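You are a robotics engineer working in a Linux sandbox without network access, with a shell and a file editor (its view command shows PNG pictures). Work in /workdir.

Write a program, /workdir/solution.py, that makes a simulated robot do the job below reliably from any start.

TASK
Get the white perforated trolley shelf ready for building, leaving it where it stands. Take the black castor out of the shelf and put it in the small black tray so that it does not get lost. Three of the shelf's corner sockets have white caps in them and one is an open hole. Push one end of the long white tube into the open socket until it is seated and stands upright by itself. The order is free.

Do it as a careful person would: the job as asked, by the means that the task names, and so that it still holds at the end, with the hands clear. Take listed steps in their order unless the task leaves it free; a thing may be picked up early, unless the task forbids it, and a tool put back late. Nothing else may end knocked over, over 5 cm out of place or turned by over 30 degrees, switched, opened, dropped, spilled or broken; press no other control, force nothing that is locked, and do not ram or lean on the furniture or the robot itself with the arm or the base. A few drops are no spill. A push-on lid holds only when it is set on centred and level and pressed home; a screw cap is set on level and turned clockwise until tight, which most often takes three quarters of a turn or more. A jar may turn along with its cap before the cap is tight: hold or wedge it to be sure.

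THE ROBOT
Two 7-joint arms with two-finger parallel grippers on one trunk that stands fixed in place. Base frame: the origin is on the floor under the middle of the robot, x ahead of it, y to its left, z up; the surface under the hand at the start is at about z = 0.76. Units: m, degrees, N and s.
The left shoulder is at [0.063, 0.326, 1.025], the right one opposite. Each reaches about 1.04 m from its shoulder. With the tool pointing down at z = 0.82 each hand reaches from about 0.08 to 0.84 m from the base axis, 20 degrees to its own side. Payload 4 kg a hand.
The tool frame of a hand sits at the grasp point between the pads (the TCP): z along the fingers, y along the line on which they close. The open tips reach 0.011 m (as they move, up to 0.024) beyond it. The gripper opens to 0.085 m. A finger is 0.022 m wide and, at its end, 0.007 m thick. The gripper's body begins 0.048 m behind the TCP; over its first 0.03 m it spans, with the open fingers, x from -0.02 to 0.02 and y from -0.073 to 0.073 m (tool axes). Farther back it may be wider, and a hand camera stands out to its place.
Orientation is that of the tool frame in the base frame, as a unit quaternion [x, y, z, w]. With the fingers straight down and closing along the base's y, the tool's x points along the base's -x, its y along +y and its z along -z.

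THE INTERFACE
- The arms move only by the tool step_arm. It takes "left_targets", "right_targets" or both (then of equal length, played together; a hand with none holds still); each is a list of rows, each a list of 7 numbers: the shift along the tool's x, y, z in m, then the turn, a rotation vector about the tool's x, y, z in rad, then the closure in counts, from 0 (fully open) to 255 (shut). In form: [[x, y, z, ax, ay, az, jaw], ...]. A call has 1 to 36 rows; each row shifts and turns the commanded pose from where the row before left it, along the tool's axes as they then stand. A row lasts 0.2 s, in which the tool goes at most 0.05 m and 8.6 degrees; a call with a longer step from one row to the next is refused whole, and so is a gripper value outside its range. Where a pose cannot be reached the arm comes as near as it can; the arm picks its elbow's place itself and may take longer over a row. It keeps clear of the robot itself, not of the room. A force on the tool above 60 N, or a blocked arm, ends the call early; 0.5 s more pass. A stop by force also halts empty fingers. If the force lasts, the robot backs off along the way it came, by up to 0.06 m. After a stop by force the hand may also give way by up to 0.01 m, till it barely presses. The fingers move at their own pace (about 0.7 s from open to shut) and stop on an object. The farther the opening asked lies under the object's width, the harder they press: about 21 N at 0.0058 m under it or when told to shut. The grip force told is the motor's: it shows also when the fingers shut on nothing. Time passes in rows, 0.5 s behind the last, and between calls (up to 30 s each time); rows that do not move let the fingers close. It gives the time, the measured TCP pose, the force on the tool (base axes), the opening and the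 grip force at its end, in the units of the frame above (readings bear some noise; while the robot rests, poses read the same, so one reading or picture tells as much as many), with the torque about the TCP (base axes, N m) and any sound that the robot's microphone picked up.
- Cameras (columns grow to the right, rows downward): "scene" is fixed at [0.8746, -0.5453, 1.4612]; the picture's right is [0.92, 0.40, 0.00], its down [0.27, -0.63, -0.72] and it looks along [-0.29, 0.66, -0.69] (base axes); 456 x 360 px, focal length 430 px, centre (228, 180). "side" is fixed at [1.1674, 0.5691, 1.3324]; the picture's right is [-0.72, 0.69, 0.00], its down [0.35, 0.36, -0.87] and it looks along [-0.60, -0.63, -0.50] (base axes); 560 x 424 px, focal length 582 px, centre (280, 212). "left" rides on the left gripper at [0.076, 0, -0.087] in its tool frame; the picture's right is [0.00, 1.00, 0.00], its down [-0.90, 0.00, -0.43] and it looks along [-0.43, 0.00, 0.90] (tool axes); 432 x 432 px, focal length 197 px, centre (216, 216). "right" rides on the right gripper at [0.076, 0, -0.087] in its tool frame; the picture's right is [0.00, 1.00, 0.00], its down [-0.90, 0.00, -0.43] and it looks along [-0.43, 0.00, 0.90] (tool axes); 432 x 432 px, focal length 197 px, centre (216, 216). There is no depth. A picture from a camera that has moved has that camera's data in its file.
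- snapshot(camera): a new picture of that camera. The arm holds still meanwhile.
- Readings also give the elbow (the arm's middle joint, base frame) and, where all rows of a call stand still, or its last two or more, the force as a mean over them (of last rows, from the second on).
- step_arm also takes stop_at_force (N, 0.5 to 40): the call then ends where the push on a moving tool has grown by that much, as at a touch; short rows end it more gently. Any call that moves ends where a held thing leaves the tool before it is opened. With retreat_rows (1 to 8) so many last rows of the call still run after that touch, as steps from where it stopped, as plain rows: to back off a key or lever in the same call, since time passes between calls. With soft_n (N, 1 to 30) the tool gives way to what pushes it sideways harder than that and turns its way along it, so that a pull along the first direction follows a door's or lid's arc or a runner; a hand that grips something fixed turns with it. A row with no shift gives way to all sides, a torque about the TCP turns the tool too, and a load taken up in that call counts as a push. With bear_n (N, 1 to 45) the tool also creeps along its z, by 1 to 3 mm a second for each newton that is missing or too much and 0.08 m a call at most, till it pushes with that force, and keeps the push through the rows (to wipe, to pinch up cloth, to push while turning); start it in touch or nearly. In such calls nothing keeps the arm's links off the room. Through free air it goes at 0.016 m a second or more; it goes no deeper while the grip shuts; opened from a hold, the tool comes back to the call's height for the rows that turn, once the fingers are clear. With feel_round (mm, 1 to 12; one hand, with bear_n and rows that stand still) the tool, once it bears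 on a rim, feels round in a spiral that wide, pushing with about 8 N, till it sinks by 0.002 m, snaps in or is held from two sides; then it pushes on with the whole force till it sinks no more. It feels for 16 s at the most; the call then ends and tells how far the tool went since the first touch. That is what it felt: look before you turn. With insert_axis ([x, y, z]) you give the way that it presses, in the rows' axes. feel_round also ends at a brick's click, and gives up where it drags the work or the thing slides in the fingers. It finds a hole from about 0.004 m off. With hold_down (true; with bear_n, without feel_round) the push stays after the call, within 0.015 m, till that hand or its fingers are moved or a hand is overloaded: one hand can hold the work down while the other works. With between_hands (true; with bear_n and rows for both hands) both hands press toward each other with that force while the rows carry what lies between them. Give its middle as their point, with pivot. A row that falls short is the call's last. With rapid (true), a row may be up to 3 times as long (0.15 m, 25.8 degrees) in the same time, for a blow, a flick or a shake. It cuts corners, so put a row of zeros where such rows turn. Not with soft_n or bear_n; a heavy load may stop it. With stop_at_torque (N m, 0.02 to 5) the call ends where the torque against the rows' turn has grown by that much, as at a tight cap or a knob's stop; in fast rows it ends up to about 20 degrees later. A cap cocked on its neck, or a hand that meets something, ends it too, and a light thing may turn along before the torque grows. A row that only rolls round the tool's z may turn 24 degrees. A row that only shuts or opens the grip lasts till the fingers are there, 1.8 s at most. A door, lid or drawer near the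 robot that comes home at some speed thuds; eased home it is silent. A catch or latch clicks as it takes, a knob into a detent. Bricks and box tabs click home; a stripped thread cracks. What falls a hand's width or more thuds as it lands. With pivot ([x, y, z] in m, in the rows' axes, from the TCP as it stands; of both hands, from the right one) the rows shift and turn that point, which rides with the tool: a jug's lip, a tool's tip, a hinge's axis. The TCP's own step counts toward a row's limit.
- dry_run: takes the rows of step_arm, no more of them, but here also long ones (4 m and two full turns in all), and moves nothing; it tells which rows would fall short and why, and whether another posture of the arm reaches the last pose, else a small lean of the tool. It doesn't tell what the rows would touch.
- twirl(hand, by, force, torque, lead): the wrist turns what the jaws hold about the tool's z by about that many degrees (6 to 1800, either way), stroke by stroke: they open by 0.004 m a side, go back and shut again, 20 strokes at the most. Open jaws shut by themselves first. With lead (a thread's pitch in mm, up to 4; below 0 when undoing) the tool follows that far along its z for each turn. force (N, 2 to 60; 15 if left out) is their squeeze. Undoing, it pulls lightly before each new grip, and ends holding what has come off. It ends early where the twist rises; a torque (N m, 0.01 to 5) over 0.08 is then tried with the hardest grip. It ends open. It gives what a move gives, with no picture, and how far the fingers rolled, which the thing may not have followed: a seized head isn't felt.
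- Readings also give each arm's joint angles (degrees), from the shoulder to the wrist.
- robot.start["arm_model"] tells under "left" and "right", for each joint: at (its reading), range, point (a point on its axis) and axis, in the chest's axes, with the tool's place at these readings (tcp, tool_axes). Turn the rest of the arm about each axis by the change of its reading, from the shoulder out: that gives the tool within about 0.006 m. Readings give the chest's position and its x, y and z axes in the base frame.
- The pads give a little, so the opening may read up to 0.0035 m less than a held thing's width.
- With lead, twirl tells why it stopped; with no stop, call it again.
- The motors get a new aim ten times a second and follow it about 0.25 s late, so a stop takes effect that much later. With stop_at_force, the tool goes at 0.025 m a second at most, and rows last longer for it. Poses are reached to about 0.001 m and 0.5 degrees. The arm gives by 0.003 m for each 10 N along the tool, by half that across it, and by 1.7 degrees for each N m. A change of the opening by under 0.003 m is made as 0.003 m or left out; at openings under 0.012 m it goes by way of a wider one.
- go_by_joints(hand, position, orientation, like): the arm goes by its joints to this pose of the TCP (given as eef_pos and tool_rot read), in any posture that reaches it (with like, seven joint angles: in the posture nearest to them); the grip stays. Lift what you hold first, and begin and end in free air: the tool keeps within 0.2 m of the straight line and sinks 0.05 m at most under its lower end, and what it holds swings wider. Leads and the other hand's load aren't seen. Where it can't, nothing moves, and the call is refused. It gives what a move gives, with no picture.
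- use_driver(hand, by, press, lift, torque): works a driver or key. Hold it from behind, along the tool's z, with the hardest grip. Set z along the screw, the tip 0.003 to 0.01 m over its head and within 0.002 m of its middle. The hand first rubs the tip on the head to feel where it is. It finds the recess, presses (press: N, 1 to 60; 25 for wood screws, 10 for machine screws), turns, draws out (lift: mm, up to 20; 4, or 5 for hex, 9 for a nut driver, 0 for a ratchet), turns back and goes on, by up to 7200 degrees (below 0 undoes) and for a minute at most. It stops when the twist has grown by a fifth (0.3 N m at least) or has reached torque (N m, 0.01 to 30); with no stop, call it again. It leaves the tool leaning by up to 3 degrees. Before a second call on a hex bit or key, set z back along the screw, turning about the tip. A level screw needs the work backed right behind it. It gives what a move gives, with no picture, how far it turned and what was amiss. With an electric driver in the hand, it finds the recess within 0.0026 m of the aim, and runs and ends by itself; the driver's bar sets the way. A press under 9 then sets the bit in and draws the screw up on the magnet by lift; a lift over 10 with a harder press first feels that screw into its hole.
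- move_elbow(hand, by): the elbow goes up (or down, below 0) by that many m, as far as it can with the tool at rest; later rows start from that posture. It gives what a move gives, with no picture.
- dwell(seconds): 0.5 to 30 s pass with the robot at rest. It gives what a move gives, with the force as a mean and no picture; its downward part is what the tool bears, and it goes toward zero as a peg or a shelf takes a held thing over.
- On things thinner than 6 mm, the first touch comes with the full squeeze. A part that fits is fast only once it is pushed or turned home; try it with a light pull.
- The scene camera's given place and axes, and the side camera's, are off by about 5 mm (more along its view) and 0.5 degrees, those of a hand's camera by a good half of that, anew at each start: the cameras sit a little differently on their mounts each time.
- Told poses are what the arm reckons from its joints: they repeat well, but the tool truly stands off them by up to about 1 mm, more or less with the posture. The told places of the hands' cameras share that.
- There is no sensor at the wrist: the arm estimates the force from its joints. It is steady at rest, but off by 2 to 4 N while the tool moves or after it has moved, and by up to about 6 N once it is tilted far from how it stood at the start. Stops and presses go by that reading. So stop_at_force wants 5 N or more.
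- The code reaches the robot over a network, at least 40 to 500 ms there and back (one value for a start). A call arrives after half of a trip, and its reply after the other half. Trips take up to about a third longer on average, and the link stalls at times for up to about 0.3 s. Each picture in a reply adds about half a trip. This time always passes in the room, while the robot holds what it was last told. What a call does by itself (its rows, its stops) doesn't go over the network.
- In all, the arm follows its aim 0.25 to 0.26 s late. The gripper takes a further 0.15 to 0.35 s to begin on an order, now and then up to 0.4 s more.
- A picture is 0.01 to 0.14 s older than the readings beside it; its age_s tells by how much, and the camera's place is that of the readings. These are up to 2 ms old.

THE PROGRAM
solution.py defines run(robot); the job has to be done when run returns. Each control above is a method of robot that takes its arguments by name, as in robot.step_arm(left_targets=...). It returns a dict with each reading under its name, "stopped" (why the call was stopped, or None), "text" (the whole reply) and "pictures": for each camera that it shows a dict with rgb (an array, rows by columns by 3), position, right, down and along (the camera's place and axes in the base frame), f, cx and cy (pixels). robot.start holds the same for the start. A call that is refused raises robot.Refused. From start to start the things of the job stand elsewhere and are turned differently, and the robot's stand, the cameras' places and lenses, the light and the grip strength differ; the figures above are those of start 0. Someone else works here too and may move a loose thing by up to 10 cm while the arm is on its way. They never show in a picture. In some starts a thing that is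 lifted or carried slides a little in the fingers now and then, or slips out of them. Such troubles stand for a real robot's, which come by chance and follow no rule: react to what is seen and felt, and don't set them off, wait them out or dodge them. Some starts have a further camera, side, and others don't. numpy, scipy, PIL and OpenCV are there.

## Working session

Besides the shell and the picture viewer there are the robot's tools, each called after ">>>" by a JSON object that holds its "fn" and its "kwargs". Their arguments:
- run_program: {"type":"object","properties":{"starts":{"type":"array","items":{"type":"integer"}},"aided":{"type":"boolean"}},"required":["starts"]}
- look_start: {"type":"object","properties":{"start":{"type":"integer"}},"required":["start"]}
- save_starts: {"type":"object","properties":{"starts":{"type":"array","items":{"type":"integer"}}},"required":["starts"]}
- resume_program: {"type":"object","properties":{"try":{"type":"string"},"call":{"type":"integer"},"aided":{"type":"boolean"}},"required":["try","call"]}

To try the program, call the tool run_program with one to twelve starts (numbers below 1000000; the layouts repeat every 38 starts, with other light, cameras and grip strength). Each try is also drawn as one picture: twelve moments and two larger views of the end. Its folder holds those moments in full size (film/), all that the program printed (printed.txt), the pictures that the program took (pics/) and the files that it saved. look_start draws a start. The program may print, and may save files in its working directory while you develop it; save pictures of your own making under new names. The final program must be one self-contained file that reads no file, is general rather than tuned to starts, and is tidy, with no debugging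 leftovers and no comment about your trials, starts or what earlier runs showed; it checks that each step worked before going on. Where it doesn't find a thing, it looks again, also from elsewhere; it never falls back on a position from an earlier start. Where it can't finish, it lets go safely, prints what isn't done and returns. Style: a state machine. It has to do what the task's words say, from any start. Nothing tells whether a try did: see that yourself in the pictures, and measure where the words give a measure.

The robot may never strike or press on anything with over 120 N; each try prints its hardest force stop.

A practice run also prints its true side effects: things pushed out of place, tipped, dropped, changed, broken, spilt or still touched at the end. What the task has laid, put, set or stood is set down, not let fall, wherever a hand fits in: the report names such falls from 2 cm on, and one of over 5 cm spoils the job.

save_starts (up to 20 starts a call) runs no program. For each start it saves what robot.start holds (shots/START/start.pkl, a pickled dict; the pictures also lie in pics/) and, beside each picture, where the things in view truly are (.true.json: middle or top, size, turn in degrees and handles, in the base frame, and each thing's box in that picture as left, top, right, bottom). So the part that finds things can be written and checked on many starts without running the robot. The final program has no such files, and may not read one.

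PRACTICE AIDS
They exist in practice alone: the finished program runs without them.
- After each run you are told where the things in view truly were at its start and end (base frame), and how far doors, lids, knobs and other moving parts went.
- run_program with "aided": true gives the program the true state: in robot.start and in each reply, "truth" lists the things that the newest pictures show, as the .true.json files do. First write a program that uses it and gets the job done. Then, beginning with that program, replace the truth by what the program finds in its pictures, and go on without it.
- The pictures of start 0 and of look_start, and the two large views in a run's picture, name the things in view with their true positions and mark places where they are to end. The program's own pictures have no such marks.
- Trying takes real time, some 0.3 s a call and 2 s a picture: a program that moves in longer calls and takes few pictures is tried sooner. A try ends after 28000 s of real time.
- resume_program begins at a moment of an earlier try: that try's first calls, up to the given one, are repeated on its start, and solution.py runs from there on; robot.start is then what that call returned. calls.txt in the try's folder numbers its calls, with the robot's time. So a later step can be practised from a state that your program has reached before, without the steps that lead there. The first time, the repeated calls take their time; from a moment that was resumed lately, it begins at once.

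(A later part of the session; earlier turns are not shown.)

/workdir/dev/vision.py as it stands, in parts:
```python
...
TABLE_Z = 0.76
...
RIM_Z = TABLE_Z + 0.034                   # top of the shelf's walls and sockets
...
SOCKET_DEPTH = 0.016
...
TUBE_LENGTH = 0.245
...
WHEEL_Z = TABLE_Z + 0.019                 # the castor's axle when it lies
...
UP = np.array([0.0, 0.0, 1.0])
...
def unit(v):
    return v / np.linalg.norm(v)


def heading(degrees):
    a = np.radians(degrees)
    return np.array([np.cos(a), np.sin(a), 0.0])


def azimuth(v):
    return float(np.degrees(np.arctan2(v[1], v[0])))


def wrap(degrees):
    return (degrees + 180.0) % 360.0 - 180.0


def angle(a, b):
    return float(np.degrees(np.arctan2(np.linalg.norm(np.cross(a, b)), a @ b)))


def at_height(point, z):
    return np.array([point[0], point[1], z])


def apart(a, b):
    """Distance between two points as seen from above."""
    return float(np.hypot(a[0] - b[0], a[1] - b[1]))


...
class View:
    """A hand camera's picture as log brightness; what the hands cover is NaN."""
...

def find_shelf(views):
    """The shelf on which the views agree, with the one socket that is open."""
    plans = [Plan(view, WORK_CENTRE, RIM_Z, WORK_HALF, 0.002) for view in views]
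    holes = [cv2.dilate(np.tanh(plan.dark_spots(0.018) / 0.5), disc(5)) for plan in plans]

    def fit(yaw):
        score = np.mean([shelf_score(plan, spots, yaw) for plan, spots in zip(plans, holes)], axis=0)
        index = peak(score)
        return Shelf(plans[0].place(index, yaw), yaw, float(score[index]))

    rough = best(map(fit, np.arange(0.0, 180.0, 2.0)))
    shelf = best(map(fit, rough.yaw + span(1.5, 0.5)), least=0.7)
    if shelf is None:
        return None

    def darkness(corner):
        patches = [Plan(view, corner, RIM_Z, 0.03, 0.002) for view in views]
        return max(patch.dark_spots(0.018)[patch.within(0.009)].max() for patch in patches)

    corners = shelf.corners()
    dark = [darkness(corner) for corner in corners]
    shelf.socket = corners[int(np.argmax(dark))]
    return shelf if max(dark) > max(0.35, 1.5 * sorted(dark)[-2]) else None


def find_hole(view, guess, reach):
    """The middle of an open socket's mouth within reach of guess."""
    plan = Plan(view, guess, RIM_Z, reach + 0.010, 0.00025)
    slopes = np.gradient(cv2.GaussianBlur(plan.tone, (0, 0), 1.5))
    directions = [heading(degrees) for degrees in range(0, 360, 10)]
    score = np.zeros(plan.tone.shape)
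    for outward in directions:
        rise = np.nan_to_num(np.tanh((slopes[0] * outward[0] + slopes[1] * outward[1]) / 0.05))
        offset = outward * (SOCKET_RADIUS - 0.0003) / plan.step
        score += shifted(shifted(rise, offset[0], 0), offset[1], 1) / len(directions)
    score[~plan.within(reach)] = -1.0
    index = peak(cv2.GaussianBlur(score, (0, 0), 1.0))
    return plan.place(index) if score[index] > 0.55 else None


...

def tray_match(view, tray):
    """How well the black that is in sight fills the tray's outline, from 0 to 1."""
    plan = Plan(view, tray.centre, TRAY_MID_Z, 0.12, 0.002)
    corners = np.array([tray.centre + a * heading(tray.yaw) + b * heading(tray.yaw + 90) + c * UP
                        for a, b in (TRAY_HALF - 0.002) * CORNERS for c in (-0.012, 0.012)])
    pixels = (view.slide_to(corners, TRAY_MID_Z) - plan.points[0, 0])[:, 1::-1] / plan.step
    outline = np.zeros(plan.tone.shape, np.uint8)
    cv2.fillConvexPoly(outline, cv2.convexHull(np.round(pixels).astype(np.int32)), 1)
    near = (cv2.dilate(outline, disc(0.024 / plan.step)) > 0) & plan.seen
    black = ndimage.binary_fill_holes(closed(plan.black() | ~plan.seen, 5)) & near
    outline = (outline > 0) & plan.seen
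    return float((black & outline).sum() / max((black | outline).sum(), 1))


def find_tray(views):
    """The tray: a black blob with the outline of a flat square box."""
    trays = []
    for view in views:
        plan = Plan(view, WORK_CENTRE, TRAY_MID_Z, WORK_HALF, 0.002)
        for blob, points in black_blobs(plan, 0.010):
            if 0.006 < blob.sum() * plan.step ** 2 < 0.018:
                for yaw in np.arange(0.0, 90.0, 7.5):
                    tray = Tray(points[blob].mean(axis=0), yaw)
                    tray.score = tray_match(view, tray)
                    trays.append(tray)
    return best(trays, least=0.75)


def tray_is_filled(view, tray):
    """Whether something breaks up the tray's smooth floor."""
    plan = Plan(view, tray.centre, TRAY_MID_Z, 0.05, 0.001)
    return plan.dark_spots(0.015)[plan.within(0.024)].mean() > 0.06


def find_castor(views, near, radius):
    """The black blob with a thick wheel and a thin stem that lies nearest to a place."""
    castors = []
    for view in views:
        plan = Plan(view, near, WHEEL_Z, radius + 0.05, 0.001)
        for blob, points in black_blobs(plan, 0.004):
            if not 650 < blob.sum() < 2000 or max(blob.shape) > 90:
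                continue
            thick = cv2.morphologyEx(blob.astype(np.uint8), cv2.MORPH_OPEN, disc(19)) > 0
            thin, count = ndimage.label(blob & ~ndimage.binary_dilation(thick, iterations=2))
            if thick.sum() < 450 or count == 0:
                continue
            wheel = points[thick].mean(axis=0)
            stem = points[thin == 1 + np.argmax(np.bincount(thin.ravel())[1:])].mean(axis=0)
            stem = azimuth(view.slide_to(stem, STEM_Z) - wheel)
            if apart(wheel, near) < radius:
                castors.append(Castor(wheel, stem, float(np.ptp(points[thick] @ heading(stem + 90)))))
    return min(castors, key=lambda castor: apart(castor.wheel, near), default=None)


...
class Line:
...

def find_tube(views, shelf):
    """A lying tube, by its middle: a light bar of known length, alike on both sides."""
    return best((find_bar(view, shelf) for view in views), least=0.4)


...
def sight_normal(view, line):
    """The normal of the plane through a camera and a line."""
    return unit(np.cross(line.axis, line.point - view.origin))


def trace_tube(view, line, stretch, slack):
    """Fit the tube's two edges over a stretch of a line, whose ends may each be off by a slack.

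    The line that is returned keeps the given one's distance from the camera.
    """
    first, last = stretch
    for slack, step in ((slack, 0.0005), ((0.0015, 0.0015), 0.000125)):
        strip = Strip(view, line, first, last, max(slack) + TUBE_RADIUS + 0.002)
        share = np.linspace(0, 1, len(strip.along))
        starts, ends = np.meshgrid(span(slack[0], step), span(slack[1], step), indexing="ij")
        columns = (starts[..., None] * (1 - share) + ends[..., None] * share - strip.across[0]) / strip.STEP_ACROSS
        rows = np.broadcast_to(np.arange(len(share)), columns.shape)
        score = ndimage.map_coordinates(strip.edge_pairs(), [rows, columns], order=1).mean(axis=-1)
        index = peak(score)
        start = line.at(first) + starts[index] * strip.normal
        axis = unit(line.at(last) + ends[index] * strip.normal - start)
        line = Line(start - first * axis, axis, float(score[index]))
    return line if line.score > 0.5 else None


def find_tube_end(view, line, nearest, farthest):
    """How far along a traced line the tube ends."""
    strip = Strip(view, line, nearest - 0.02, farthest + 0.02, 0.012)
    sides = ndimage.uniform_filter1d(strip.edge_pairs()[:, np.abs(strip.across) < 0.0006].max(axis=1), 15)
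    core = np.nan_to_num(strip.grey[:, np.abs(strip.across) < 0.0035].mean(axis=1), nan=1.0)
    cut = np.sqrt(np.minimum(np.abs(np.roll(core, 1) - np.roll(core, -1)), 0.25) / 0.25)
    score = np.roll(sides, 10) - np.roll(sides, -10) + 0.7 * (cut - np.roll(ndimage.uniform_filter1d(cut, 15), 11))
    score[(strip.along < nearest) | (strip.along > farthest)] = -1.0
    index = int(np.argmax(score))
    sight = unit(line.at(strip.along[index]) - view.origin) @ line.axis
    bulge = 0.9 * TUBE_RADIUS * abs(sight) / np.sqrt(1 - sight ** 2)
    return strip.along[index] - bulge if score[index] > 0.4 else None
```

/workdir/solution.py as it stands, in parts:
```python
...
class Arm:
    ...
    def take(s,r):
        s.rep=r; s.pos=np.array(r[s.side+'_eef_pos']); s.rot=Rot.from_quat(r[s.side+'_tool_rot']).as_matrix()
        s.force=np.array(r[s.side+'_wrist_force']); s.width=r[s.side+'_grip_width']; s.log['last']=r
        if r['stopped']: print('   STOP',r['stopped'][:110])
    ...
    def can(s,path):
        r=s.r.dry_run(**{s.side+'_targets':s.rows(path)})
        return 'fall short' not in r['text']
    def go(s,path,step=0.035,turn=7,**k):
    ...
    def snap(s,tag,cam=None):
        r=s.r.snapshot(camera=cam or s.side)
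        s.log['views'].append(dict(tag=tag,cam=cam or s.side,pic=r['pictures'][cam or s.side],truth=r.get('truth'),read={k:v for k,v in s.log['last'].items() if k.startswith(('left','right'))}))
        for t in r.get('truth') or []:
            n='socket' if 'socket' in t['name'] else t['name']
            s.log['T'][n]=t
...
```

View /workdir/dev/g.png

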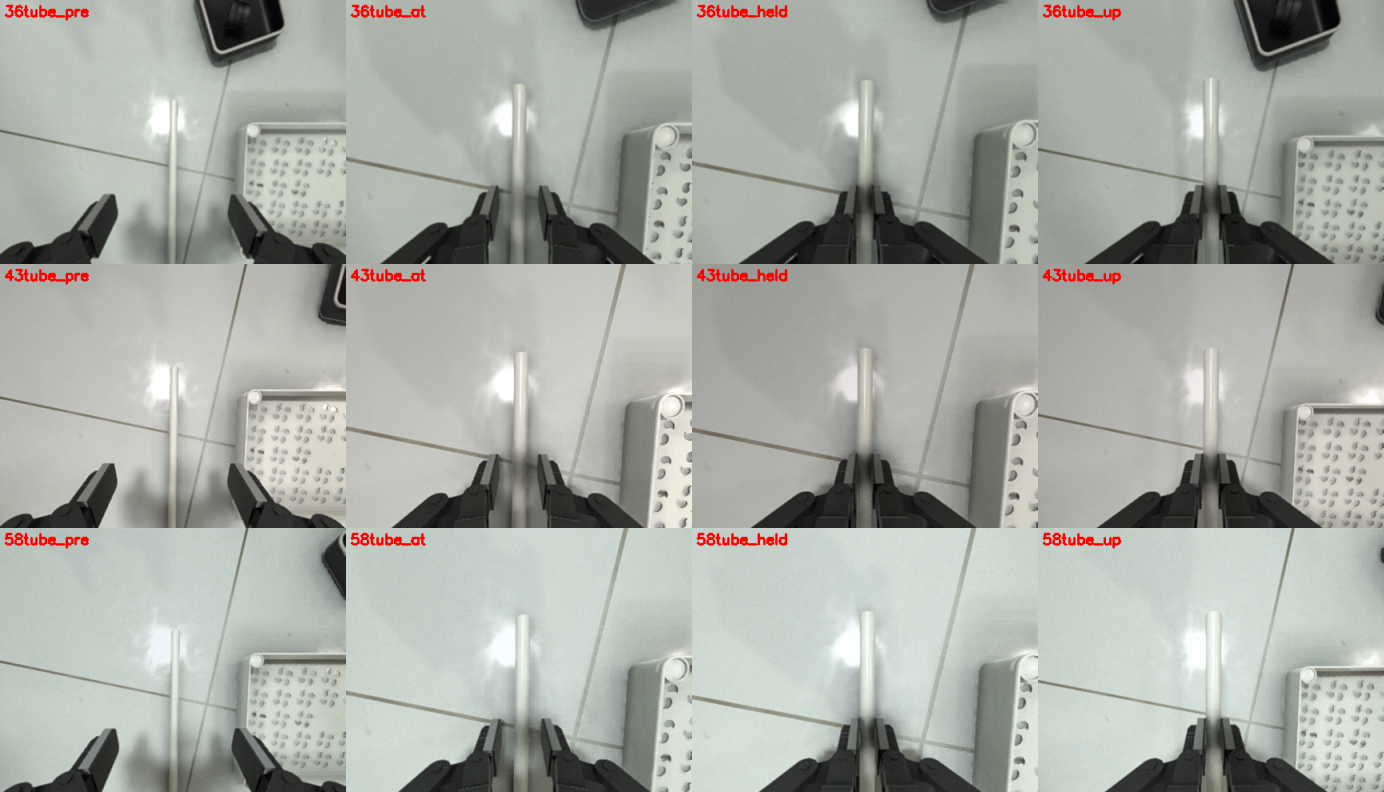

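```bash
cd /workdir; python - <<'E'
s=open('dev/vision.py').read()
s=s.replace("    return line if line.score > 0.5 else None\n","    return line\n")
open('dev/vision.py','w').write(s)
E
cat > dev/job.py <<'E'


# ----------------------------------------------------------------------------
# Moving
# ----------------------------------------------------------------------------
CAMERA = np.array([0.076, 0.0, -0.087])      # places in a hand's tool frame
WHEEL_GRIP = np.array([-0.003, 0.0, 0.014])
TUBE_GRIP = np.array([-0.002, 0.0, 0.0205])
CAMERA_DIP = 25.5                            # how far the camera looks in toward the fingers
FULLY_OPEN = 0.0852
ELBOW_UP = [0, 20, -20, 100, 10, 40, -30]    # a posture with room to move every way


class Trouble(Exception):
    """A step did not work; the message tells what was seen or felt."""


@dataclass
class Pose:
    position: np.ndarray
    rotation: np.ndarray

    @classmethod
    def aimed(cls, yaw, pitch, tool_point, place):
        """Fingers along a heading and pitched down from it, with a point of the tool at a place."""
        ahead, dip = heading(yaw), np.radians(pitch)
        z = ahead * np.cos(dip) - UP * np.sin(dip)
        x = ahead * np.sin(dip) + UP * np.cos(dip)
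        rotation = np.column_stack([x, np.cross(z, x), z])
        return cls(place - rotation @ tool_point, rotation)

    @classmethod
    def watching(cls, target, yaw, pitch, height, lead=18.0):
        """The camera at a height over a target, which shows by lead degrees above the picture's middle."""
        back = height / np.tan(np.radians(pitch + CAMERA_DIP - lead))
        return cls.aimed(yaw, pitch, CAMERA, target + height * UP - back * heading(yaw))

    def __add__(self, shift):
        return Pose(self.position + shift, self.rotation)

    def point(self, tool_point):
        return self.position + self.rotation @ tool_point

    def turned(self, start, end, pivot):
        """Turned about a pivot so that the direction start becomes end."""
        turn = Rotation.from_rotvec(np.cross(start, end) / np.sinc(angle(start, end) / 180)).as_matrix()
        return Pose(pivot + turn @ (self.position - pivot), turn @ self.rotation)


class Arm:
    MOST_ROWS = 36

    def __init__(self, robot, side):
        self.robot = robot
        self.side = side
        self.outward = 1 if side == "left" else -1
        self.shoulder = np.array([0.063, 0.326 * self.outward, 1.025])
        self.jaw = 0
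        self.held = None    # the width of what it holds
        self.read(robot.start)

    def read(self, reply):
        self.pose = Pose(np.array(reply[self.side + "_eef_pos"], float),
                         Rotation.from_quat(reply[self.side + "_tool_rot"]).as_matrix())
        self.force = np.array(reply[self.side + "_wrist_force"], float)
        self.width = reply[self.side + "_grip_width"]
        if self.held and self.width < 0.5 * self.held:
            self.held = None
            raise Trouble(f"the {self.side} hand has lost what it held")

    def rows(self, path, step=np.inf, turn=np.inf):
        """Rows that lead from the present pose through the poses of a path."""
        rows = []
        for start, end in zip([self.pose, *path], path):
            shift = end.position - start.position
            spin = Rotation.from_matrix(start.rotation.T @ end.rotation).as_rotvec()
            count = int(np.ceil(max(1, np.linalg.norm(shift) / step, np.degrees(np.linalg.norm(spin)) / turn)))
            for i in range(count):
                axes = start.rotation @ Rotation.from_rotvec(spin * i / count).as_matrix()
                rows.append([*(axes.T @ shift / count).tolist(), *(spin / count).tolist(), self.jaw])
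        return rows

    def reaches(self, *path):
        try:
            reply = self.robot.dry_run(**{self.side + "_targets": self.rows(path)})
        except self.robot.Refused:
            return False
        return "fall short" not in reply["text"]

    def play(self, rows, **options):
        """Play rows, then rest; gives the reason if they were stopped."""
        rows = rows + [[0, 0, 0, 0, 0, 0, self.jaw]] * 2
        for first in range(0, len(rows), self.MOST_ROWS):
            reply = self.robot.step_arm(**{self.side + "_targets": rows[first:first + self.MOST_ROWS]}, **options)
            self.read(reply)
            if reply["stopped"]:
                return reply["stopped"]
        return None

    def move(self, *path, step=0.03):
        """Follow a path through free air."""
        stopped = self.play(self.rows(path, step, 6.0))
        if stopped or np.linalg.norm(self.pose.position - path[-1].position) > 0.015:
            raise Trouble(f"the {self.side} hand did not get to its place: {stopped}")

    def feel(self, *path, step=0.001, force=6):
        """Follow a path slowly; tells whether it ended early at a touch."""
        return bool(self.play(self.rows(path, step, 6.0), stop_at_force=force))

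    def jump(self, pose):
        """Go to a pose high over the table by the joints; tells whether it got there."""
        try:
            self.read(self.robot.go_by_joints(
                hand=self.side, position=pose.position.tolist(), like=ELBOW_UP,
                orientation=Rotation.from_matrix(pose.rotation).as_quat().tolist()))
        except self.robot.Refused:
            if self.reaches(pose):
                self.move(pose)
        return np.linalg.norm(self.pose.position - pose.position) < 0.02

    def open(self, width):
        self.held = None
        self.jaw = int(np.clip(round((1 - width / FULLY_OPEN) * 255), 0, 255))
        self.play([])

    def grip(self, thinnest, thickest):
        self.jaw = 255
        self.play([])
        if not thinnest < self.width < thickest:
            raise Trouble(f"the {self.side} fingers shut to {self.width:.4f} m")
        self.held = self.width

    def look(self, hidden=()):
        reach = 0.024 - 0.013 * (self.width / FULLY_OPEN) ** 2
        picture = self.robot.snapshot(camera=self.side)["pictures"][self.side]
        return View(picture, self.pose.point(np.array([0.013, 0.0, reach])), hidden)

    def bulk(self):
        """Balls that enclose the hand."""
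        return [(self.pose.point(-back * UP), 0.075) for back in (0.02, 0.09, 0.16, 0.23)]

    def bearing(self, place):
        return azimuth(place - self.shoulder)

    def lookout(self, x, y):
        return Pose.aimed(-8 * self.outward, 56, CAMERA, np.array([x, y, TABLE_Z + 0.41]))

    def step_aside(self):
        self.jump(self.lookout(0.42, 0.36 * self.outward))


class Survey:
    """Looks over the table with the free hands, from one place after another."""

    STATIONS = [(0.475, {"left": 0.12, "right": -0.18}),
                (0.60, {"left": 0.16, "right": -0.24}),
                (0.52, {"left": 0.32, "right": -0.36}),
                (0.38, {"left": 0.14, "right": -0.16})]

    def __init__(self, arms, first=0):
        self.arms = arms
        self.stations = itertools.islice(itertools.cycle(self.STATIONS), first, first + len(self.STATIONS))
        self.seen = []

    def find(self, name, finder, *arguments):
        for index in itertools.count():
            if index == len(self.seen):
                station = next(self.stations, None)
                if station is None:
                    raise Trouble(f"the {name} is not to be seen")
                self.seen.append(self.look_from(*station))
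            found = finder(self.seen[index], *arguments) if self.seen[index] else None
            if found is not None:
                return found

    def look_from(self, x, ys):
        hidden = [ball for arm in self.arms if arm.held for ball in arm.bulk()]
        arrived = [arm for arm in self.arms if not arm.held and arm.jump(arm.lookout(x, ys[arm.side]))]
        return [arm.look(hidden) for arm in arrived]


# ----------------------------------------------------------------------------
# Plans
# ----------------------------------------------------------------------------
@dataclass
class CastorPlan:
    """The fingers close across the wheel; the stem swings down when it is lifted."""

    arm: Arm
    pitch: float
    stem_ahead: bool    # the stem points away from the hand

    CARRY_Z = TABLE_Z + 0.10

    def pick_yaw(self, castor):
        return castor.stem if self.stem_ahead else castor.stem + 180

    def watch_castor(self, castor):
        return Pose.watching(castor.wheel, self.pick_yaw(castor), self.pitch, 0.19, lead=12)

    def grasp(self, castor):
        return Pose.aimed(self.pick_yaw(castor), self.pitch, WHEEL_GRIP, castor.wheel)

    def watch_tray(self, tray):
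        return Pose.watching(tray.centre, self.arm.bearing(tray.centre), self.pitch, 0.22)

    def lay_down(self, place, yaw):
        """From over a place: the stem's tip is set down, and the wheel swung down beside it."""
        fold = heading(yaw if self.stem_ahead else yaw + 180)
        return [Pose.aimed(yaw, self.pitch, WHEEL_GRIP, at_height(place, z) + along * fold)
                for along, z in ((-0.021, self.CARRY_Z), (-0.021, WHEEL_Z + 0.038), (-0.021, WHEEL_Z + 0.028),
                                 (0.004, WHEEL_Z + 0.017), (0.012, WHEEL_Z + 0.003))]

    def works(self, castor, tray):
        grasp = self.grasp(castor)
        laying = self.lay_down(tray.centre, self.arm.bearing(tray.centre))
        return self.arm.reaches(self.watch_castor(castor), grasp + 0.05 * UP, grasp, grasp + 0.08 * UP,
                                self.watch_tray(tray), *laying)


@dataclass
class TubePlan:
    """The tube is taken from above and turned end down, with the hand's camera under the hand."""

    arm: Arm
    yaw: float         # heading of the end that goes into the socket, as the tube lies
    approach: float    # heading of the fingers at the socket
    radius: float      # how far from the shoulder the tube is turned

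    REACH = 0.09       # from the grip to that end
    PITCH = 70.0
    STAGE_Z = RIM_Z + 0.04 + REACH

    def grip_point(self, tube):
        return tube.point + (TUBE_LENGTH / 2 - self.REACH) * heading(self.yaw)

    def watch_tube(self, tube):
        return Pose.watching(tube.point, self.yaw, 58, 0.25, lead=22)

    def grasp(self, tube):
        return Pose.aimed(self.yaw, self.PITCH, TUBE_GRIP, self.grip_point(tube))

    def turning(self, tube):
        """From over the place where the tube lay until it hangs upright."""
        start = at_height(self.grip_point(tube), RIM_Z + 0.05)
        place = start - max(apart(start, self.arm.shoulder) - self.radius, 0) * heading(self.arm.bearing(start))
        spin = self.arm.outward * ((self.arm.outward * (self.approach + 180 - self.yaw) + 60) % 360 - 60)
        return [Pose.aimed(self.yaw, self.PITCH, TUBE_GRIP, start)] + [
            Pose.aimed(self.yaw + share * spin, self.PITCH + share * 90, TUBE_GRIP,
                       place + np.sin(share * np.pi / 2) * (self.STAGE_Z - place[2]) * UP)
            for share in np.linspace(0, 1, 9)]

    def stage(self, socket):
        return Pose.aimed(self.approach + 180, self.PITCH + 90, TUBE_GRIP, at_height(socket, self.STAGE_Z))

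    def works(self, tube, socket):
        grasp, stage = self.grasp(tube), self.stage(socket)
        return self.arm.reaches(self.watch_tube(tube), grasp + 0.06 * UP, grasp, *self.turning(tube),
                                stage, stage + -0.075 * UP)


# ----------------------------------------------------------------------------
# The job
# ----------------------------------------------------------------------------
class State(enum.Enum):
    """Each state is carried out by the method of Job that bears its name."""

    CHOOSE = enum.auto()
    FIND_CASTOR = enum.auto()
    TAKE_CASTOR = enum.auto()
    CARRY_CASTOR = enum.auto()
    LAY_CASTOR = enum.auto()
    CHECK_TRAY = enum.auto()
    FIND_TUBE = enum.auto()
    TAKE_TUBE = enum.auto()
    TURN_TUBE = enum.auto()
    FIND_SOCKET = enum.auto()
    BRING_TUBE = enum.auto()
    ALIGN_TUBE = enum.auto()
    ENTER_SOCKET = enum.auto()
    SEAT_TUBE = enum.auto()
    CHECK_TUBE = enum.auto()
    RECOVER = enum.auto()
    DONE = enum.auto()


class Job:
    PICKS = 6       # how often a thing is looked for and picked up
    REPEATS = 6     # how often one step may come round during one pick
    HOVER = 0.019   # of the tube's end over the socket, for the last look
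    PROBES = 0.0015 * np.array([(0, 0, 0), (0, 0, 0), (1, 0, 0), (-1, 0, 0), (0, 1, 0), (0, -1, 0)])

    def __init__(self, robot):
        self.robot = robot
        self.arms = [Arm(robot, "right"), Arm(robot, "left")]
        self.visits = collections.Counter()
        self.picks = collections.Counter()
        self.castor_stowed = False
        self.tube_standing = False
        self.shelf = self.tray = self.castor = self.tube = None
        self.plan = None
        self.hanging = None     # the held tube's axis in the tool frame, toward its lower end
        self.reach = None       # from the grip to that end
        self.rim_touch = None   # height of the TCP at which that end is level with the rim

    def run(self):
        state = State.CHOOSE
        while state is not State.DONE:
            self.visits[state] += 1
            try:
                if self.visits[state] > self.REPEATS:
                    raise Trouble("it has been tried too often")
                state = getattr(self, state.name.lower())()
            except (Trouble, self.robot.Refused) as trouble:
                print(f"{state.name}: {trouble}")
                state = State.DONE if self.visits[State.RECOVER] > 2 else State.RECOVER
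        print("The castor is in the tray." if self.castor_stowed else "NOT DONE: the castor is not in the tray.")
        print("The tube stands in the socket." if self.tube_standing else "NOT DONE: the tube is not in the socket.")

    def other(self, arm):
        return self.arms[arm is self.arms[0]]

    def nearest_first(self, place):
        return sorted(self.arms, key=lambda arm: apart(arm.shoulder, place))

    def choose(self):
        self.visits.clear()
        if not self.castor_stowed and self.picks["castor"] < self.PICKS:
            self.picks["castor"] += 1
            return State.FIND_CASTOR
        if not self.tube_standing and self.picks["tube"] < self.PICKS:
            self.picks["tube"] += 1
            return State.FIND_TUBE
        return State.DONE

    def survey(self, thing):
        """A fresh survey; after two failed picks it begins at another station."""
        for arm in self.arms:
            if not arm.held and arm.jaw:
                arm.open(FULLY_OPEN)
        return Survey(self.arms, first=max(self.picks[thing] - 2, 0))

    # The castor -------------------------------------------------------------

    def find_castor(self):
        survey = self.survey("castor")
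        self.shelf = survey.find("shelf", find_shelf)
        self.tray = survey.find("tray", find_tray)
        try:
            self.castor = survey.find("castor", find_castor, self.shelf.centre, 0.45)
        except Trouble as trouble:
            print(trouble)
            self.plan = CastorPlan(self.nearest_first(self.tray.centre)[0], 45, False)
            return State.CHECK_TRAY
        self.plan_castor()
        self.other(self.plan.arm).step_aside()
        return State.TAKE_CASTOR

    def plan_castor(self):
        for pitch, arm, stem_ahead in itertools.product((55, 45, 35), self.nearest_first(self.tray.centre),
                                                        (False, True)):
            plan = CastorPlan(arm, pitch, stem_ahead)
            facing = abs(wrap(plan.pick_yaw(self.castor) - arm.bearing(self.castor.wheel))) < 100
            if facing and plan.works(self.castor, self.tray):
                self.plan = plan
                return
        raise Trouble("no hand reaches both the castor and the tray")

    def take_castor(self):
        plan, arm, expected = self.plan, self.plan.arm, self.castor
        arm.move(plan.watch_castor(expected))
        castor = find_castor([arm.look()], expected.wheel, 0.04)
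        if castor is None or abs(wrap(castor.stem - expected.stem)) > 40:
            raise Trouble("the castor does not lie where it did")
        self.castor = castor
        grasp = plan.grasp(castor)
        arm.open(castor.width + 0.024)
        arm.move(grasp + 0.045 * UP)
        if arm.feel(grasp, step=0.004, force=8) and arm.pose.position[2] > grasp.position[2] + 0.006:
            raise Trouble("the fingers met something above the castor")
        arm.grip(0.016, 0.048)
        arm.move(grasp + (plan.CARRY_Z - WHEEL_Z) * UP, step=0.015)
        return State.CARRY_CASTOR

    def carry_castor(self):
        plan, arm = self.plan, self.plan.arm
        arm.move(plan.watch_tray(self.tray), step=0.025)
        tray = find_tray([arm.look()])
        if tray is None:
            print("The tray is not where it was.")
            self.tray = self.survey("castor").find("tray", find_tray)
            self.other(arm).step_aside()
            return State.CARRY_CASTOR
        moved = apart(tray.centre, self.tray.centre) > 0.03
        self.tray = tray
        return State.CARRY_CASTOR if moved else State.LAY_CASTOR

    def lay_castor(self):
        arm = self.plan.arm
        laying = self.plan.lay_down(self.tray.centre, arm.bearing(self.tray.centre))
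        lying = self.lower_castor(laying)
        if not lying or tray_match(arm.look(), self.tray) < 0.55:
            print("The castor did not come to lie in the tray.")
            arm.move(arm.pose + (laying[0].position[2] - arm.pose.position[2]) * UP, step=0.015)
            return State.CARRY_CASTOR
        self.let_go_of_castor()
        return State.CHECK_TRAY

    def lower_castor(self, laying):
        """Tells whether the wheel came down to the height at which it lies."""
        arm = self.plan.arm
        arm.move(*laying[:2], step=0.02)
        if not arm.feel(*laying[2:], step=0.003, force=8):
            arm.feel(laying[-1] + -0.010 * UP, force=5)
        return arm.pose.position[2] < laying[-1].position[2] + 0.009

    def let_go_of_castor(self):
        arm = self.plan.arm
        arm.open(arm.width + 0.016)
        arm.move(arm.pose + 0.06 * UP, step=0.015)

    def check_tray(self):
        arm = self.plan.arm
        arm.move(self.plan.watch_tray(self.tray))
        view = arm.look()
        tray = find_tray([view])
        self.castor_stowed = tray is not None and tray_is_filled(view, tray)
        if not self.castor_stowed:
            raise Trouble("the castor does not show in the tray")
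        arm.move(arm.pose + 0.10 * UP)
        return State.CHOOSE

    # The tube ---------------------------------------------------------------

    def find_tube(self):
        survey = self.survey("tube")
        self.shelf = survey.find("shelf with an open socket", find_shelf)
        self.tube = survey.find("tube", find_tube, self.shelf)
        self.plan_tube()
        self.other(self.plan.arm).step_aside()
        return State.TAKE_TUBE

    def plan_tube(self):
        socket, lie = self.shelf.socket, azimuth(self.tube.axis)
        for arm in self.nearest_first(socket):
            ends = sorted((lie, lie + 180), key=lambda yaw: abs(wrap(yaw - arm.bearing(self.tube.point) - 45 * arm.outward)))
            for yaw, swing, radius in itertools.product(ends, (20, 40, 0), (0.62, 0.52)):
                plan = TubePlan(arm, yaw, arm.bearing(socket) - swing * arm.outward, radius)
                if plan.works(self.tube, socket):
                    self.plan = plan
                    return
        raise Trouble("no hand can take the tube to the socket")

    def take_tube(self):
        plan, arm, expected = self.plan, self.plan.arm, self.tube
        arm.move(plan.watch_tube(expected))
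        tube = find_tube([arm.look()], self.shelf)
        if tube is None or apart(tube.point, expected.point) > 0.04 or abs(tube.axis @ expected.axis) < 0.97:
            raise Trouble("the tube does not lie where it did")
        self.tube = tube
        plan.yaw += wrap(2 * (azimuth(tube.axis) - plan.yaw)) / 2
        grasp = plan.grasp(tube)
        arm.open(0.036)
        arm.move(grasp + 0.05 * UP, grasp + 0.015 * UP, step=0.02)
        if arm.feel(grasp + -0.008 * UP):
            if arm.pose.position[2] > grasp.position[2] + 0.006:
                raise Trouble("the fingers met something above the tube")
            arm.move(arm.pose + 0.001 * UP)
        arm.grip(0.008, 0.016)

        self.hanging = arm.pose.rotation.T @ heading(plan.yaw)
        view = arm.look()
        line = trace_tube(view, self.held_tube(), (0.025, 0.06), (0.006, 0.008))
        self.reach = find_tube_end(view, line, plan.REACH - 0.025, plan.REACH + 0.03)
        if self.reach is None:
            arm.open(0.036)
            raise Trouble("the tube's end does not show at the right distance from the fingers")
        return State.TURN_TUBE

    def held_tube(self):
        """The held tube from the grip toward its lower end, as far as it is known."""
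        pose = self.plan.arm.pose
        return Line(pose.point(TUBE_GRIP), pose.rotation @ self.hanging)

    def turn_tube(self):
        self.plan.arm.move(*self.plan.turning(self.tube), step=0.02)
        return State.BRING_TUBE

    def find_socket(self):
        arm = self.plan.arm
        self.withdraw(self.other(arm))
        arm.move(self.plan.turning(self.tube)[-1], step=0.02)
        self.shelf = self.survey("tube").find("shelf with an open socket", find_shelf)
        self.other(arm).step_aside()
        return State.BRING_TUBE

    def bring_tube(self):
        plan, arm, socket = self.plan, self.plan.arm, self.shelf.socket
        stage = plan.stage(socket) + (self.reach - plan.REACH) * UP
        if not arm.reaches(stage):
            raise Trouble("the socket is out of reach")
        arm.move(stage, step=0.02)
        watcher = self.other(arm)
        for between in (90, 100, 110, 120, 75, 130, 60):
            pose = Pose.watching(socket, plan.approach + between * arm.outward, 30, 0.14, lead=8.5)
            if watcher.reaches(pose + 0.10 * UP, pose):
                watcher.move(pose + 0.10 * UP, pose)
                return State.ALIGN_TUBE
        raise Trouble("the other hand finds no place from which to watch the socket")

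    def align_tube(self):
        """Bring the tube upright over the socket, as both cameras see it."""
        arm = self.plan.arm
        guesses, radius = [self.shelf.socket] * 2, 0.02
        for _ in range(8):
            views = [arm.look(), self.other(arm).look()]
            holes = [find_hole(view, guess, radius) for view, guess in zip(views, guesses)]
            if any(hole is None for hole in holes):
                print("The socket is not where it was.")
                return State.FIND_SOCKET
            guesses, radius = holes, 0.008
            held = self.held_tube()
            lines = [trace_tube(view, held, (0.025, self.reach - 0.01), (0.008, 0.018)) for view in views]
            if min(line.score for line in lines) < 0.45:
                raise Trouble("the tube does not show under the fingers")

            normals = np.array([sight_normal(view, line) for view, line in zip(views, lines)])
            misses = [normal @ (hole - view.origin) for normal, hole, view in zip(normals, holes, views)]
            shift = np.append(np.linalg.solve(normals[:, :2], misses), 0.0)
            axis = unit(np.cross(*normals))
            axis *= -np.sign(axis[2])
            self.hanging = arm.pose.rotation.T @ axis
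            drop = self.measure_drop(views[0], lines[0], holes[0] - shift)
            gap = drop - self.reach

            tilted = angle(axis, -UP) > 1.2
            if not tilted and np.linalg.norm(shift) < 0.0007 and gap < self.HOVER + 0.004:
                self.rim_touch = arm.pose + shift + -gap * UP
                return State.ENTER_SOCKET
            pose = arm.pose.turned(axis, -UP, held.point + drop * axis) if tilted else arm.pose
            arm.move(pose + shift, pose + shift + (self.HOVER - gap) * UP, step=0.006)
        raise Trouble("the tube does not come to hang over the socket")

    def measure_drop(self, view, line, level):
        """How far the rim lies along the tube from the grip; measures the tube's reach anew."""
        ray = level - view.origin
        drop = np.linalg.lstsq(np.column_stack([line.axis, -ray]), view.origin - line.point, rcond=None)[0][0]
        end = find_tube_end(view, line, self.reach - 0.015, min(self.reach + 0.025, drop - 0.008))
        self.reach = end or self.reach
        return drop

    def enter_socket(self):
        arm, start = self.plan.arm, self.plan.arm.pose
        target = self.rim_touch + self.PROBES[self.visits[State.ENTER_SOCKET] - 1]
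        arm.move(target + 0.008 * UP, step=0.004)
        if arm.feel(target + -0.010 * UP) and self.depth() < 0.005:
            print("The tube met the socket's rim.")
            arm.move(start, step=0.004)
            return State.ALIGN_TUBE
        return State.SEAT_TUBE

    def depth(self):
        return self.rim_touch.position[2] - self.plan.arm.pose.position[2]

    def seat_tube(self):
        """Push until the tube bears hard on the socket's bottom, or slides in the fingers."""
        arm = self.plan.arm
        arm.play([])
        resting, entered = arm.force[2], self.depth()
        asked = push = 0.0
        while push < 26 and self.depth() < SOCKET_DEPTH + 0.010 and asked < 0.045:
            arm.play(arm.rows([arm.pose + -0.004 * UP], 0.001))
            asked += 0.004
            push = max(push, arm.force[2] - resting)
        seated = push > 12 and self.depth() > SOCKET_DEPTH - 0.005
        arm.play(arm.rows([arm.pose + (asked - self.depth() + entered) * UP], 0.003))
        if not seated:
            print(f"The tube went {self.depth():.3f} m deep with a push of {push:.0f} N.")
            arm.move(self.rim_touch + self.HOVER * UP, step=0.002)
            return State.ALIGN_TUBE
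        return State.CHECK_TUBE

    def check_tube(self):
        arm = self.plan.arm
        tube = self.held_tube()
        arm.open(0.05)
        arm.move(arm.pose + (0.02 * UP - 0.05 * heading(self.plan.approach)), step=0.01)
        stretch = (0.015, self.reach - SOCKET_DEPTH - 0.012)
        lines = [trace_tube(hand.look(), tube, stretch, (0.010, 0.008)) for hand in self.arms]
        self.tube_standing = all(line.score > 0.45 and angle(line.axis, -UP) < 4 for line in lines)
        if not self.tube_standing:
            raise Trouble("the tube does not stand upright by itself")
        for hand in self.arms:
            self.withdraw(hand)
        return State.CHOOSE

    # Getting out of trouble -------------------------------------------------

    def withdraw(self, arm):
        """Take an empty hand up and back the way that its fingers point."""
        back = -0.08 * arm.pose.rotation[:, 2] * (1, 1, 0)
        rise = max(TABLE_Z + 0.24 - arm.pose.position[2], 0.0) * UP
        for path in ((arm.pose + (back + 0.4 * rise), arm.pose + (back + rise)), (arm.pose + rise,)):
            if arm.reaches(*path):
                arm.move(*path)
                return

    def recover(self):
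        """Set down what a hand still holds, and take the hands up."""
        for arm in sorted(self.arms, key=lambda hand: bool(hand.held)):
            if arm.held and isinstance(self.plan, CastorPlan):
                self.put_castor_back()
            elif arm.held:
                self.put_tube_back()
            elif arm.pose.position[2] < RIM_Z + 0.02:
                arm.open(max(arm.width + 0.012, 0.03))
                arm.move(arm.pose + 0.06 * UP, step=0.015)
            self.withdraw(arm)
        return State.CHOOSE

    def put_castor_back(self):
        arm = self.plan.arm
        laying = self.plan.lay_down(self.castor.wheel, self.plan.pick_yaw(self.castor))
        arm.move(arm.pose + max(laying[0].position[2] - arm.pose.position[2], 0.0) * UP)
        self.lower_castor(laying)
        self.let_go_of_castor()

    def put_tube_back(self):
        arm, turning = self.plan.arm, self.plan.turning(self.tube)
        reached = int(np.argmax([np.trace(pose.rotation.T @ arm.pose.rotation) for pose in turning]))
        arm.move(arm.pose + max(turning[reached].position[2] - arm.pose.position[2], 0.0) * UP,
                 *turning[reached::-1], step=0.02)
        arm.feel(self.plan.grasp(self.tube) + -0.004 * UP, step=0.003)
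        arm.open(0.036)
        arm.move(arm.pose + 0.06 * UP, step=0.015)


def run(robot):
    Job(robot).run()
E
cat > dev/debug.py <<'E'


# ---- development logging only (appended by build.py -d)
import pickle, time
np.set_printoptions(precision=4, suppress=True, linewidth=170)
LOG = dict(views=[], state='', job=None)
def _wrap(name):
    f = globals()[name]
    def g(*a, **k):
        r = f(*a, **k)
        LOG['views'].append(dict(note=(LOG['state'], name, repr(r))))
        if name in ('find_shelf', 'find_tray', 'find_castor', 'find_tube'): open('detail.txt', 'a').write(f'   {name} {r}\n')
        elif name != 'tray_match' or LOG['state'] == 'lay_castor': open('detail.txt', 'a').write(f'     {name} {r}\n')
        return r
    globals()[name] = g
for _n in ('find_shelf', 'find_tray', 'find_castor', 'find_tube', 'find_hole', 'trace_tube', 'find_tube_end', 'tray_match', 'tray_is_filled'): _wrap(_n)
def _state(name):
    f = getattr(Job, name)
    def g(self):
        LOG['state'] = name; LOG['job'] = self
        p = self.plan
        open('detail.txt', 'a').write(f'{name} t={LOG.get("t")} ' + (str({k: (v.side if k == "arm" else round(float(v), 1)) for k, v in vars(p).items()}) if p and name.startswith('take') else '') + '\n')
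        return f(self)
    setattr(Job, name, g)
for _s in State:
    if _s is not State.DONE: _state(_s.name.lower())
_read = Arm.read
def _rd(self, r):
    LOG['t'] = r.get('time_s')
    if r is not self.robot.start:
        open('detail.txt', 'a').write(f'       {self.side[0]} {np.array(r[self.side+"_eef_pos"])} F{np.round(r[self.side+"_wrist_force"],1)} w{r[self.side+"_grip_width"]} g{r[self.side+"_finger_force"]} {(r["stopped"] or "")[:150]} {r.get("sound") or r.get("sounds") or ""}\n')
    _read(self, r)
Arm.read = _rd
_vi = View.__init__
def _view(self, picture, fingertip, hidden=()):
    LOG['views'].append(dict(state=LOG['state'], pic=picture, tip=fingertip, hidden=hidden))
    _vi(self, picture, fingertip, hidden)
View.__init__ = _view
def run(robot):
    try: Job(robot).run()
    finally: pickle.dump(LOG['views'], open('log.pkl', 'wb'))
E
cat > dev/build.py <<'E'
import sys
parts=['vision','job']+sys.argv[1:]
open('/workdir/solution.py','w').write(''.join(open(f'/workdir/dev/{p}.py').read() for p in parts))
E
python dev/build.py debug; python -c "import solution"; python -m pyflakes solution.py 2>/dev/null | head
```

```text
(no output)
```

>>> {"fn": "run_program", "kwargs": {"starts": [43]}}

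```text
start 43: the program ran to its end; ended at 186 s after 84 calls; force stops 0; side effects: none; picture: runs/010_start43/film.png
truly, at the start (base frame, m): castor middle [0.72, -0.204, 0.77], turned -90.0 degrees; make-up tray middle [0.947, -0.176, 0.772], turned 170.0 degrees; plastic tube middle [0.72, 0.07, 0.766], turned 89.0 degrees; single tray near right corner socket top [0.641, -0.03, 0.778], turned -90.0 degrees; end cap middle [0.641, -0.31, 0.786], turned -90.0 degrees; first castor wheel middle [0.72, -0.176, 0.779], turned to -94.9 degrees (shut 0.0, open 360.0); first castor swivel middle [0.72, -0.182, 0.777], turned to 0.0 degrees (shut 0.0, open 360.0); shelf tray middle [0.72, -0.17, 0.777], turned -90.0 degrees
truly, at the end (base frame, m): castor middle [0.971, -0.168, 0.773], turned 8.0 degrees; make-up tray middle [0.947, -0.176, 0.772], turned 170.0 degrees; plastic tube middle [0.642, -0.031, 0.901], turned -52.0 degrees; single tray near right corner socket top [0.642, -0.031, 0.778], turned -90.0 degrees; end cap middle [0.641, -0.311, 0.786], turned -83.0 degrees; shelf tray middle [0.721, -0.171, 0.777], turned -90.0 degrees; end cap middle [0.801, -0.031, 0.786], turned -83.0 degrees; end cap middle [0.8, -0.312, 0.786], turned -84.0 degrees
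truly, parts that move: first castor wheel turns from 0 (shut) to 360 (open) degrees: -94.9 at the start, -249.6 to -94.6 on the way, -245.8 at the end; first castor swivel turns from 0 (shut) to 360 (open) degrees: 0 at the start, -1.2 to 0 on the way, -1.2 at the end
The castor is in the tray.
The tube stands in the socket.
```

```bash
cd /workdir; cut -c1-190 runs/010_start43/detail.txt
```

```text
choose t=0.0 
find_castor t=0.0 
       r [ 0.4606 -0.1822  1.0553] F[ 0.5  0.  -1.6] w0.0852 g0.0  
       l [0.4607 0.1219 1.0551] F[0.7 0.2 0.3] w0.0852 g0.1  
   find_shelf Shelf(centre=array([ 0.72 , -0.17 ,  0.794]), yaw=np.float64(90.0), score=0.9439250230789185, socket=array([ 0.641, -0.03 ,  0.794]))
   find_tray Tray(centre=array([ 0.9465, -0.1784,  0.772 ]), yaw=np.float64(75.0), score=0.886900742741391)
   find_castor Castor(wheel=array([ 0.715 , -0.1766,  0.779 ]), stem=-84.81246659639815, width=0.042553957721840896)
       l [0.4061 0.3619 1.0556] F[ 2.2 -1.3  0.7] w0.0852 g0.1  
take_castor t=31.1 {'arm': 'right', 'pitch': 45.0, 'stem_ahead': 0.0}
       r [ 0.7244 -0.2838  0.8528] F[-1.   0.9  1.2] w0.0852 g0.2  
   find_castor Castor(wheel=array([ 0.7172, -0.1836,  0.779 ]), stem=-89.32111747703978, width=0.023093173168954872)
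       r [ 0.7247 -0.2841  0.8533] F[-1.   0.8  1.1] w0.0472 g0.2  
       r [ 0.7173 -0.1914  0.8358] F[-1.9 -0.2  0.4] w0.0472 g0.1  
       r [ 0.7175 -0.1913  0.7918] F[-3.1  0.2  1. ] w0.0472 g0.1  
       r [ 0.7176 -0.1914  0.7922] F[-3.   0.1  1.3] w0.0236 g40.9  
       r [ 0.7172 -0.1913  0.8718] F[0.3 1.1 0.5] w0.0236 g41.1  
carry_castor t=48.9 
       r [ 0.7875 -0.205   0.8772] F[ 0.2 -0.3 -1.8] w0.0236 g40.8  
   find_tray Tray(centre=array([ 0.946 , -0.1722,  0.772 ]), yaw=np.float64(82.5), score=0.8757083490744239)
lay_castor t=52.9 
       r [ 0.96   -0.1702  0.8291] F[-0.3 -0.2 -0.7] w0.0236 g41.1  
       r [ 0.927  -0.1755  0.7971] F[0.8 0.2 1.6] w0.0236 g40.5  
       r [ 0.9273 -0.1763  0.7971] F[ 0.6 -0.2 -0.2] w0.0236 g41.6 stopped in row 9 (right hand): the force on the tool changed by as much as was asked; the commanded pose now lies on the ro
     tray_match 0.845350052246604
       r [ 0.9269 -0.1759  0.7966] F[-0.2  1.2 -1.5] w0.0392 g0.1  
       r [ 0.9265 -0.1758  0.857 ] F[ 0.3 -1.2 -2.3] w0.0392 g0.1  
check_tray t=69.9 
       r [ 0.7879 -0.1996  0.8766] F[ 0.5 -0.9 -1.5] w0.0392 g0.0  
   find_tray Tray(centre=array([ 0.9466, -0.1727,  0.772 ]), yaw=np.float64(82.5), score=0.8809523809523809)
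     tray_is_filled True
       r [ 0.7887 -0.1993  0.9771] F[ 0.1 -0.3 -1.6] w0.0392 g0.1  
choose t=74.9 
find_tube t=74.9 
       r [ 0.7884 -0.1995  0.9767] F[ 0.1 -0.6 -1.3] w0.0848 g0.1  
       r [ 0.4605 -0.1821  1.0551] F[ 0.1 -0.5 -1.8] w0.0848 g0.0  
       l [0.4607 0.1222 1.0551] F[ 1.6 -0.4  1. ] w0.0852 g0.1  
   find_shelf Shelf(centre=array([ 0.72 , -0.168,  0.794]), yaw=np.float64(90.0), score=0.9864484071731567, socket=array([ 0.641, -0.028,  0.794]))
   find_tube Line(point=array([0.722, 0.072, 0.766]), axis=array([1., 0., 0.]), score=0.9125514030456543)
       r [ 0.4063 -0.3619  1.0553] F[ 0.6  0.  -1.3] w0.0848 g0.0  
take_tube t=101.3 {'arm': 'left', 'yaw': 0.0, 'approach': -51.5, 'radius': 0.6}
       l [0.5679 0.0708 0.9019] F[ 1.  -1.9  0.8] w0.0852 g0.0  
   find_tube Line(point=array([0.734, 0.07 , 0.766]), axis=array([1., 0., 0.]), score=0.7221361994743347)
       l [0.5679 0.0708 0.9022] F[ 1.  -1.9  0.7] w0.0356 g0.0  
       l [0.7609 0.0695 0.8003] F[ 0.9 -0.4 -0.2] w0.0356 g0.2  
       l [0.7609 0.0695 0.7858] F[ 2.  -1.2  0.6] w0.0356 g0.1 stopped in row 23 (left hand): the force on the tool changed by as much as was asked; the commanded pose now lies on the row's 
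       l [0.7611 0.0694 0.7866] F[ 2.2 -1.2 -1. ] w0.0356 g0.1  
       l [0.7612 0.0694 0.7869] F[ 2.2 -0.8 -0.4] w0.012 g40.3  
     trace_tube Line(point=array([0.7663, 0.0686, 0.7669]), axis=array([0.9999, 0.0143, 0.    ]), score=0.5532687902450562)
     find_tube_end 0.07726051239758132
turn_tube t=120.7 
       l [0.6425 0.1322 0.9301] F[1.5 0.6 1.2] w0.012 g40.9  
       l [0.634  0.1306 0.9289] F[0.8 0.9 1.6] w0.012 g40.9  
bring_tube t=132.2 
       l [ 0.6277 -0.0128  0.9153] F[0.8 0.7 2.8] w0.012 g41.0  
       r [ 0.5677 -0.086   0.8247] F[ 1.  -1.3  0.3] w0.0848 g0.1  
align_tube t=140.9 
     find_hole [ 0.6392 -0.0302  0.794 ]
     find_hole [ 0.637 -0.029  0.794]
     trace_tube Line(point=array([ 0.6401, -0.0284,  0.9102]), axis=array([ 0.0003,  0.0043, -1.    ]), score=0.8261138796806335)
     trace_tube Line(point=array([ 0.6388, -0.0267,  0.9102]), axis=array([-0.007 ,  0.0135, -0.9999]), score=0.8925225734710693)
     find_tube_end 0.07843808232335592
       l [ 0.6274 -0.0163  0.8961] F[1.3 1.2 2.7] w0.012 g40.3  
     find_hole [ 0.6392 -0.0302  0.794 ]
     find_hole [ 0.637 -0.029  0.794]
     trace_tube Line(point=array([ 0.6401, -0.0317,  0.891 ]), axis=array([-0.01  ,  0.0105, -0.9999]), score=0.8366661071777344)
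     trace_tube Line(point=array([ 0.6384, -0.0301,  0.891 ]), axis=array([-0.0055,  0.0141, -0.9999]), score=0.7828159928321838)
     find_tube_end 0.07770329562634096
enter_socket t=144.4 
       l [ 0.6274 -0.0159  0.8846] F[0.9 1.6 1.8] w0.012 g41.0  
       l [ 0.6272 -0.0154  0.8678] F[1.  1.3 3.7] w0.012 g40.6  
seat_tube t=152.3 
       l [ 0.6273 -0.0153  0.8679] F[1.  1.3 3.7] w0.012 g40.8  
       l [ 0.6273 -0.0151  0.8645] F[0.5 1.6 6.2] w0.012 g40.4  
       l [ 0.6269 -0.0148  0.8627] F[-0.3  1.5  9.3] w0.012 g40.8  
       l [ 0.6276 -0.015   0.8614] F[-1.3  1.  14. ] w0.012 g40.8  
       l [ 0.6275 -0.0149  0.8612] F[-1.4  1.1 19.2] w0.012 g41.3  
       l [ 0.6276 -0.0149  0.861 ] F[-1.7  1.  24.5] w0.012 g40.4  
       l [ 0.6273 -0.015   0.8609] F[-2.1  1.  29.3] w0.012 g40.6  
       l [ 0.6273 -0.0151  0.8606] F[-2.1  1.2 34.8] w0.012 g40.8  
       l [ 0.6276 -0.0155  0.8612] F[-0.5  0.9  7.5] w0.012 g40.9  
check_tube t=172.2 
       l [ 0.6276 -0.0154  0.8613] F[-0.4  1.   3.1] w0.05 g0.1  
       l [0.5968 0.0239 0.8792] F[1.  1.3 3.3] w0.05 g0.0  
     trace_tube Line(point=array([ 0.6386, -0.0292,  0.8563]), axis=array([ 0.0044, -0.0048, -1.    ]), score=0.6217736601829529)
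     trace_tube Line(point=array([ 0.6404, -0.0309,  0.8563]), axis=array([-0.0022,  0.0037, -1.    ]), score=0.7963815331459045)
       r [ 0.5132 -0.1296  0.9994] F[-0.1 -0.6 -1.7] w0.0848 g0.2  
       l [0.5506 0.0822 1.0002] F[1.7 1.6 1.3] w0.05 g0.2  
choose t=186.1 
```

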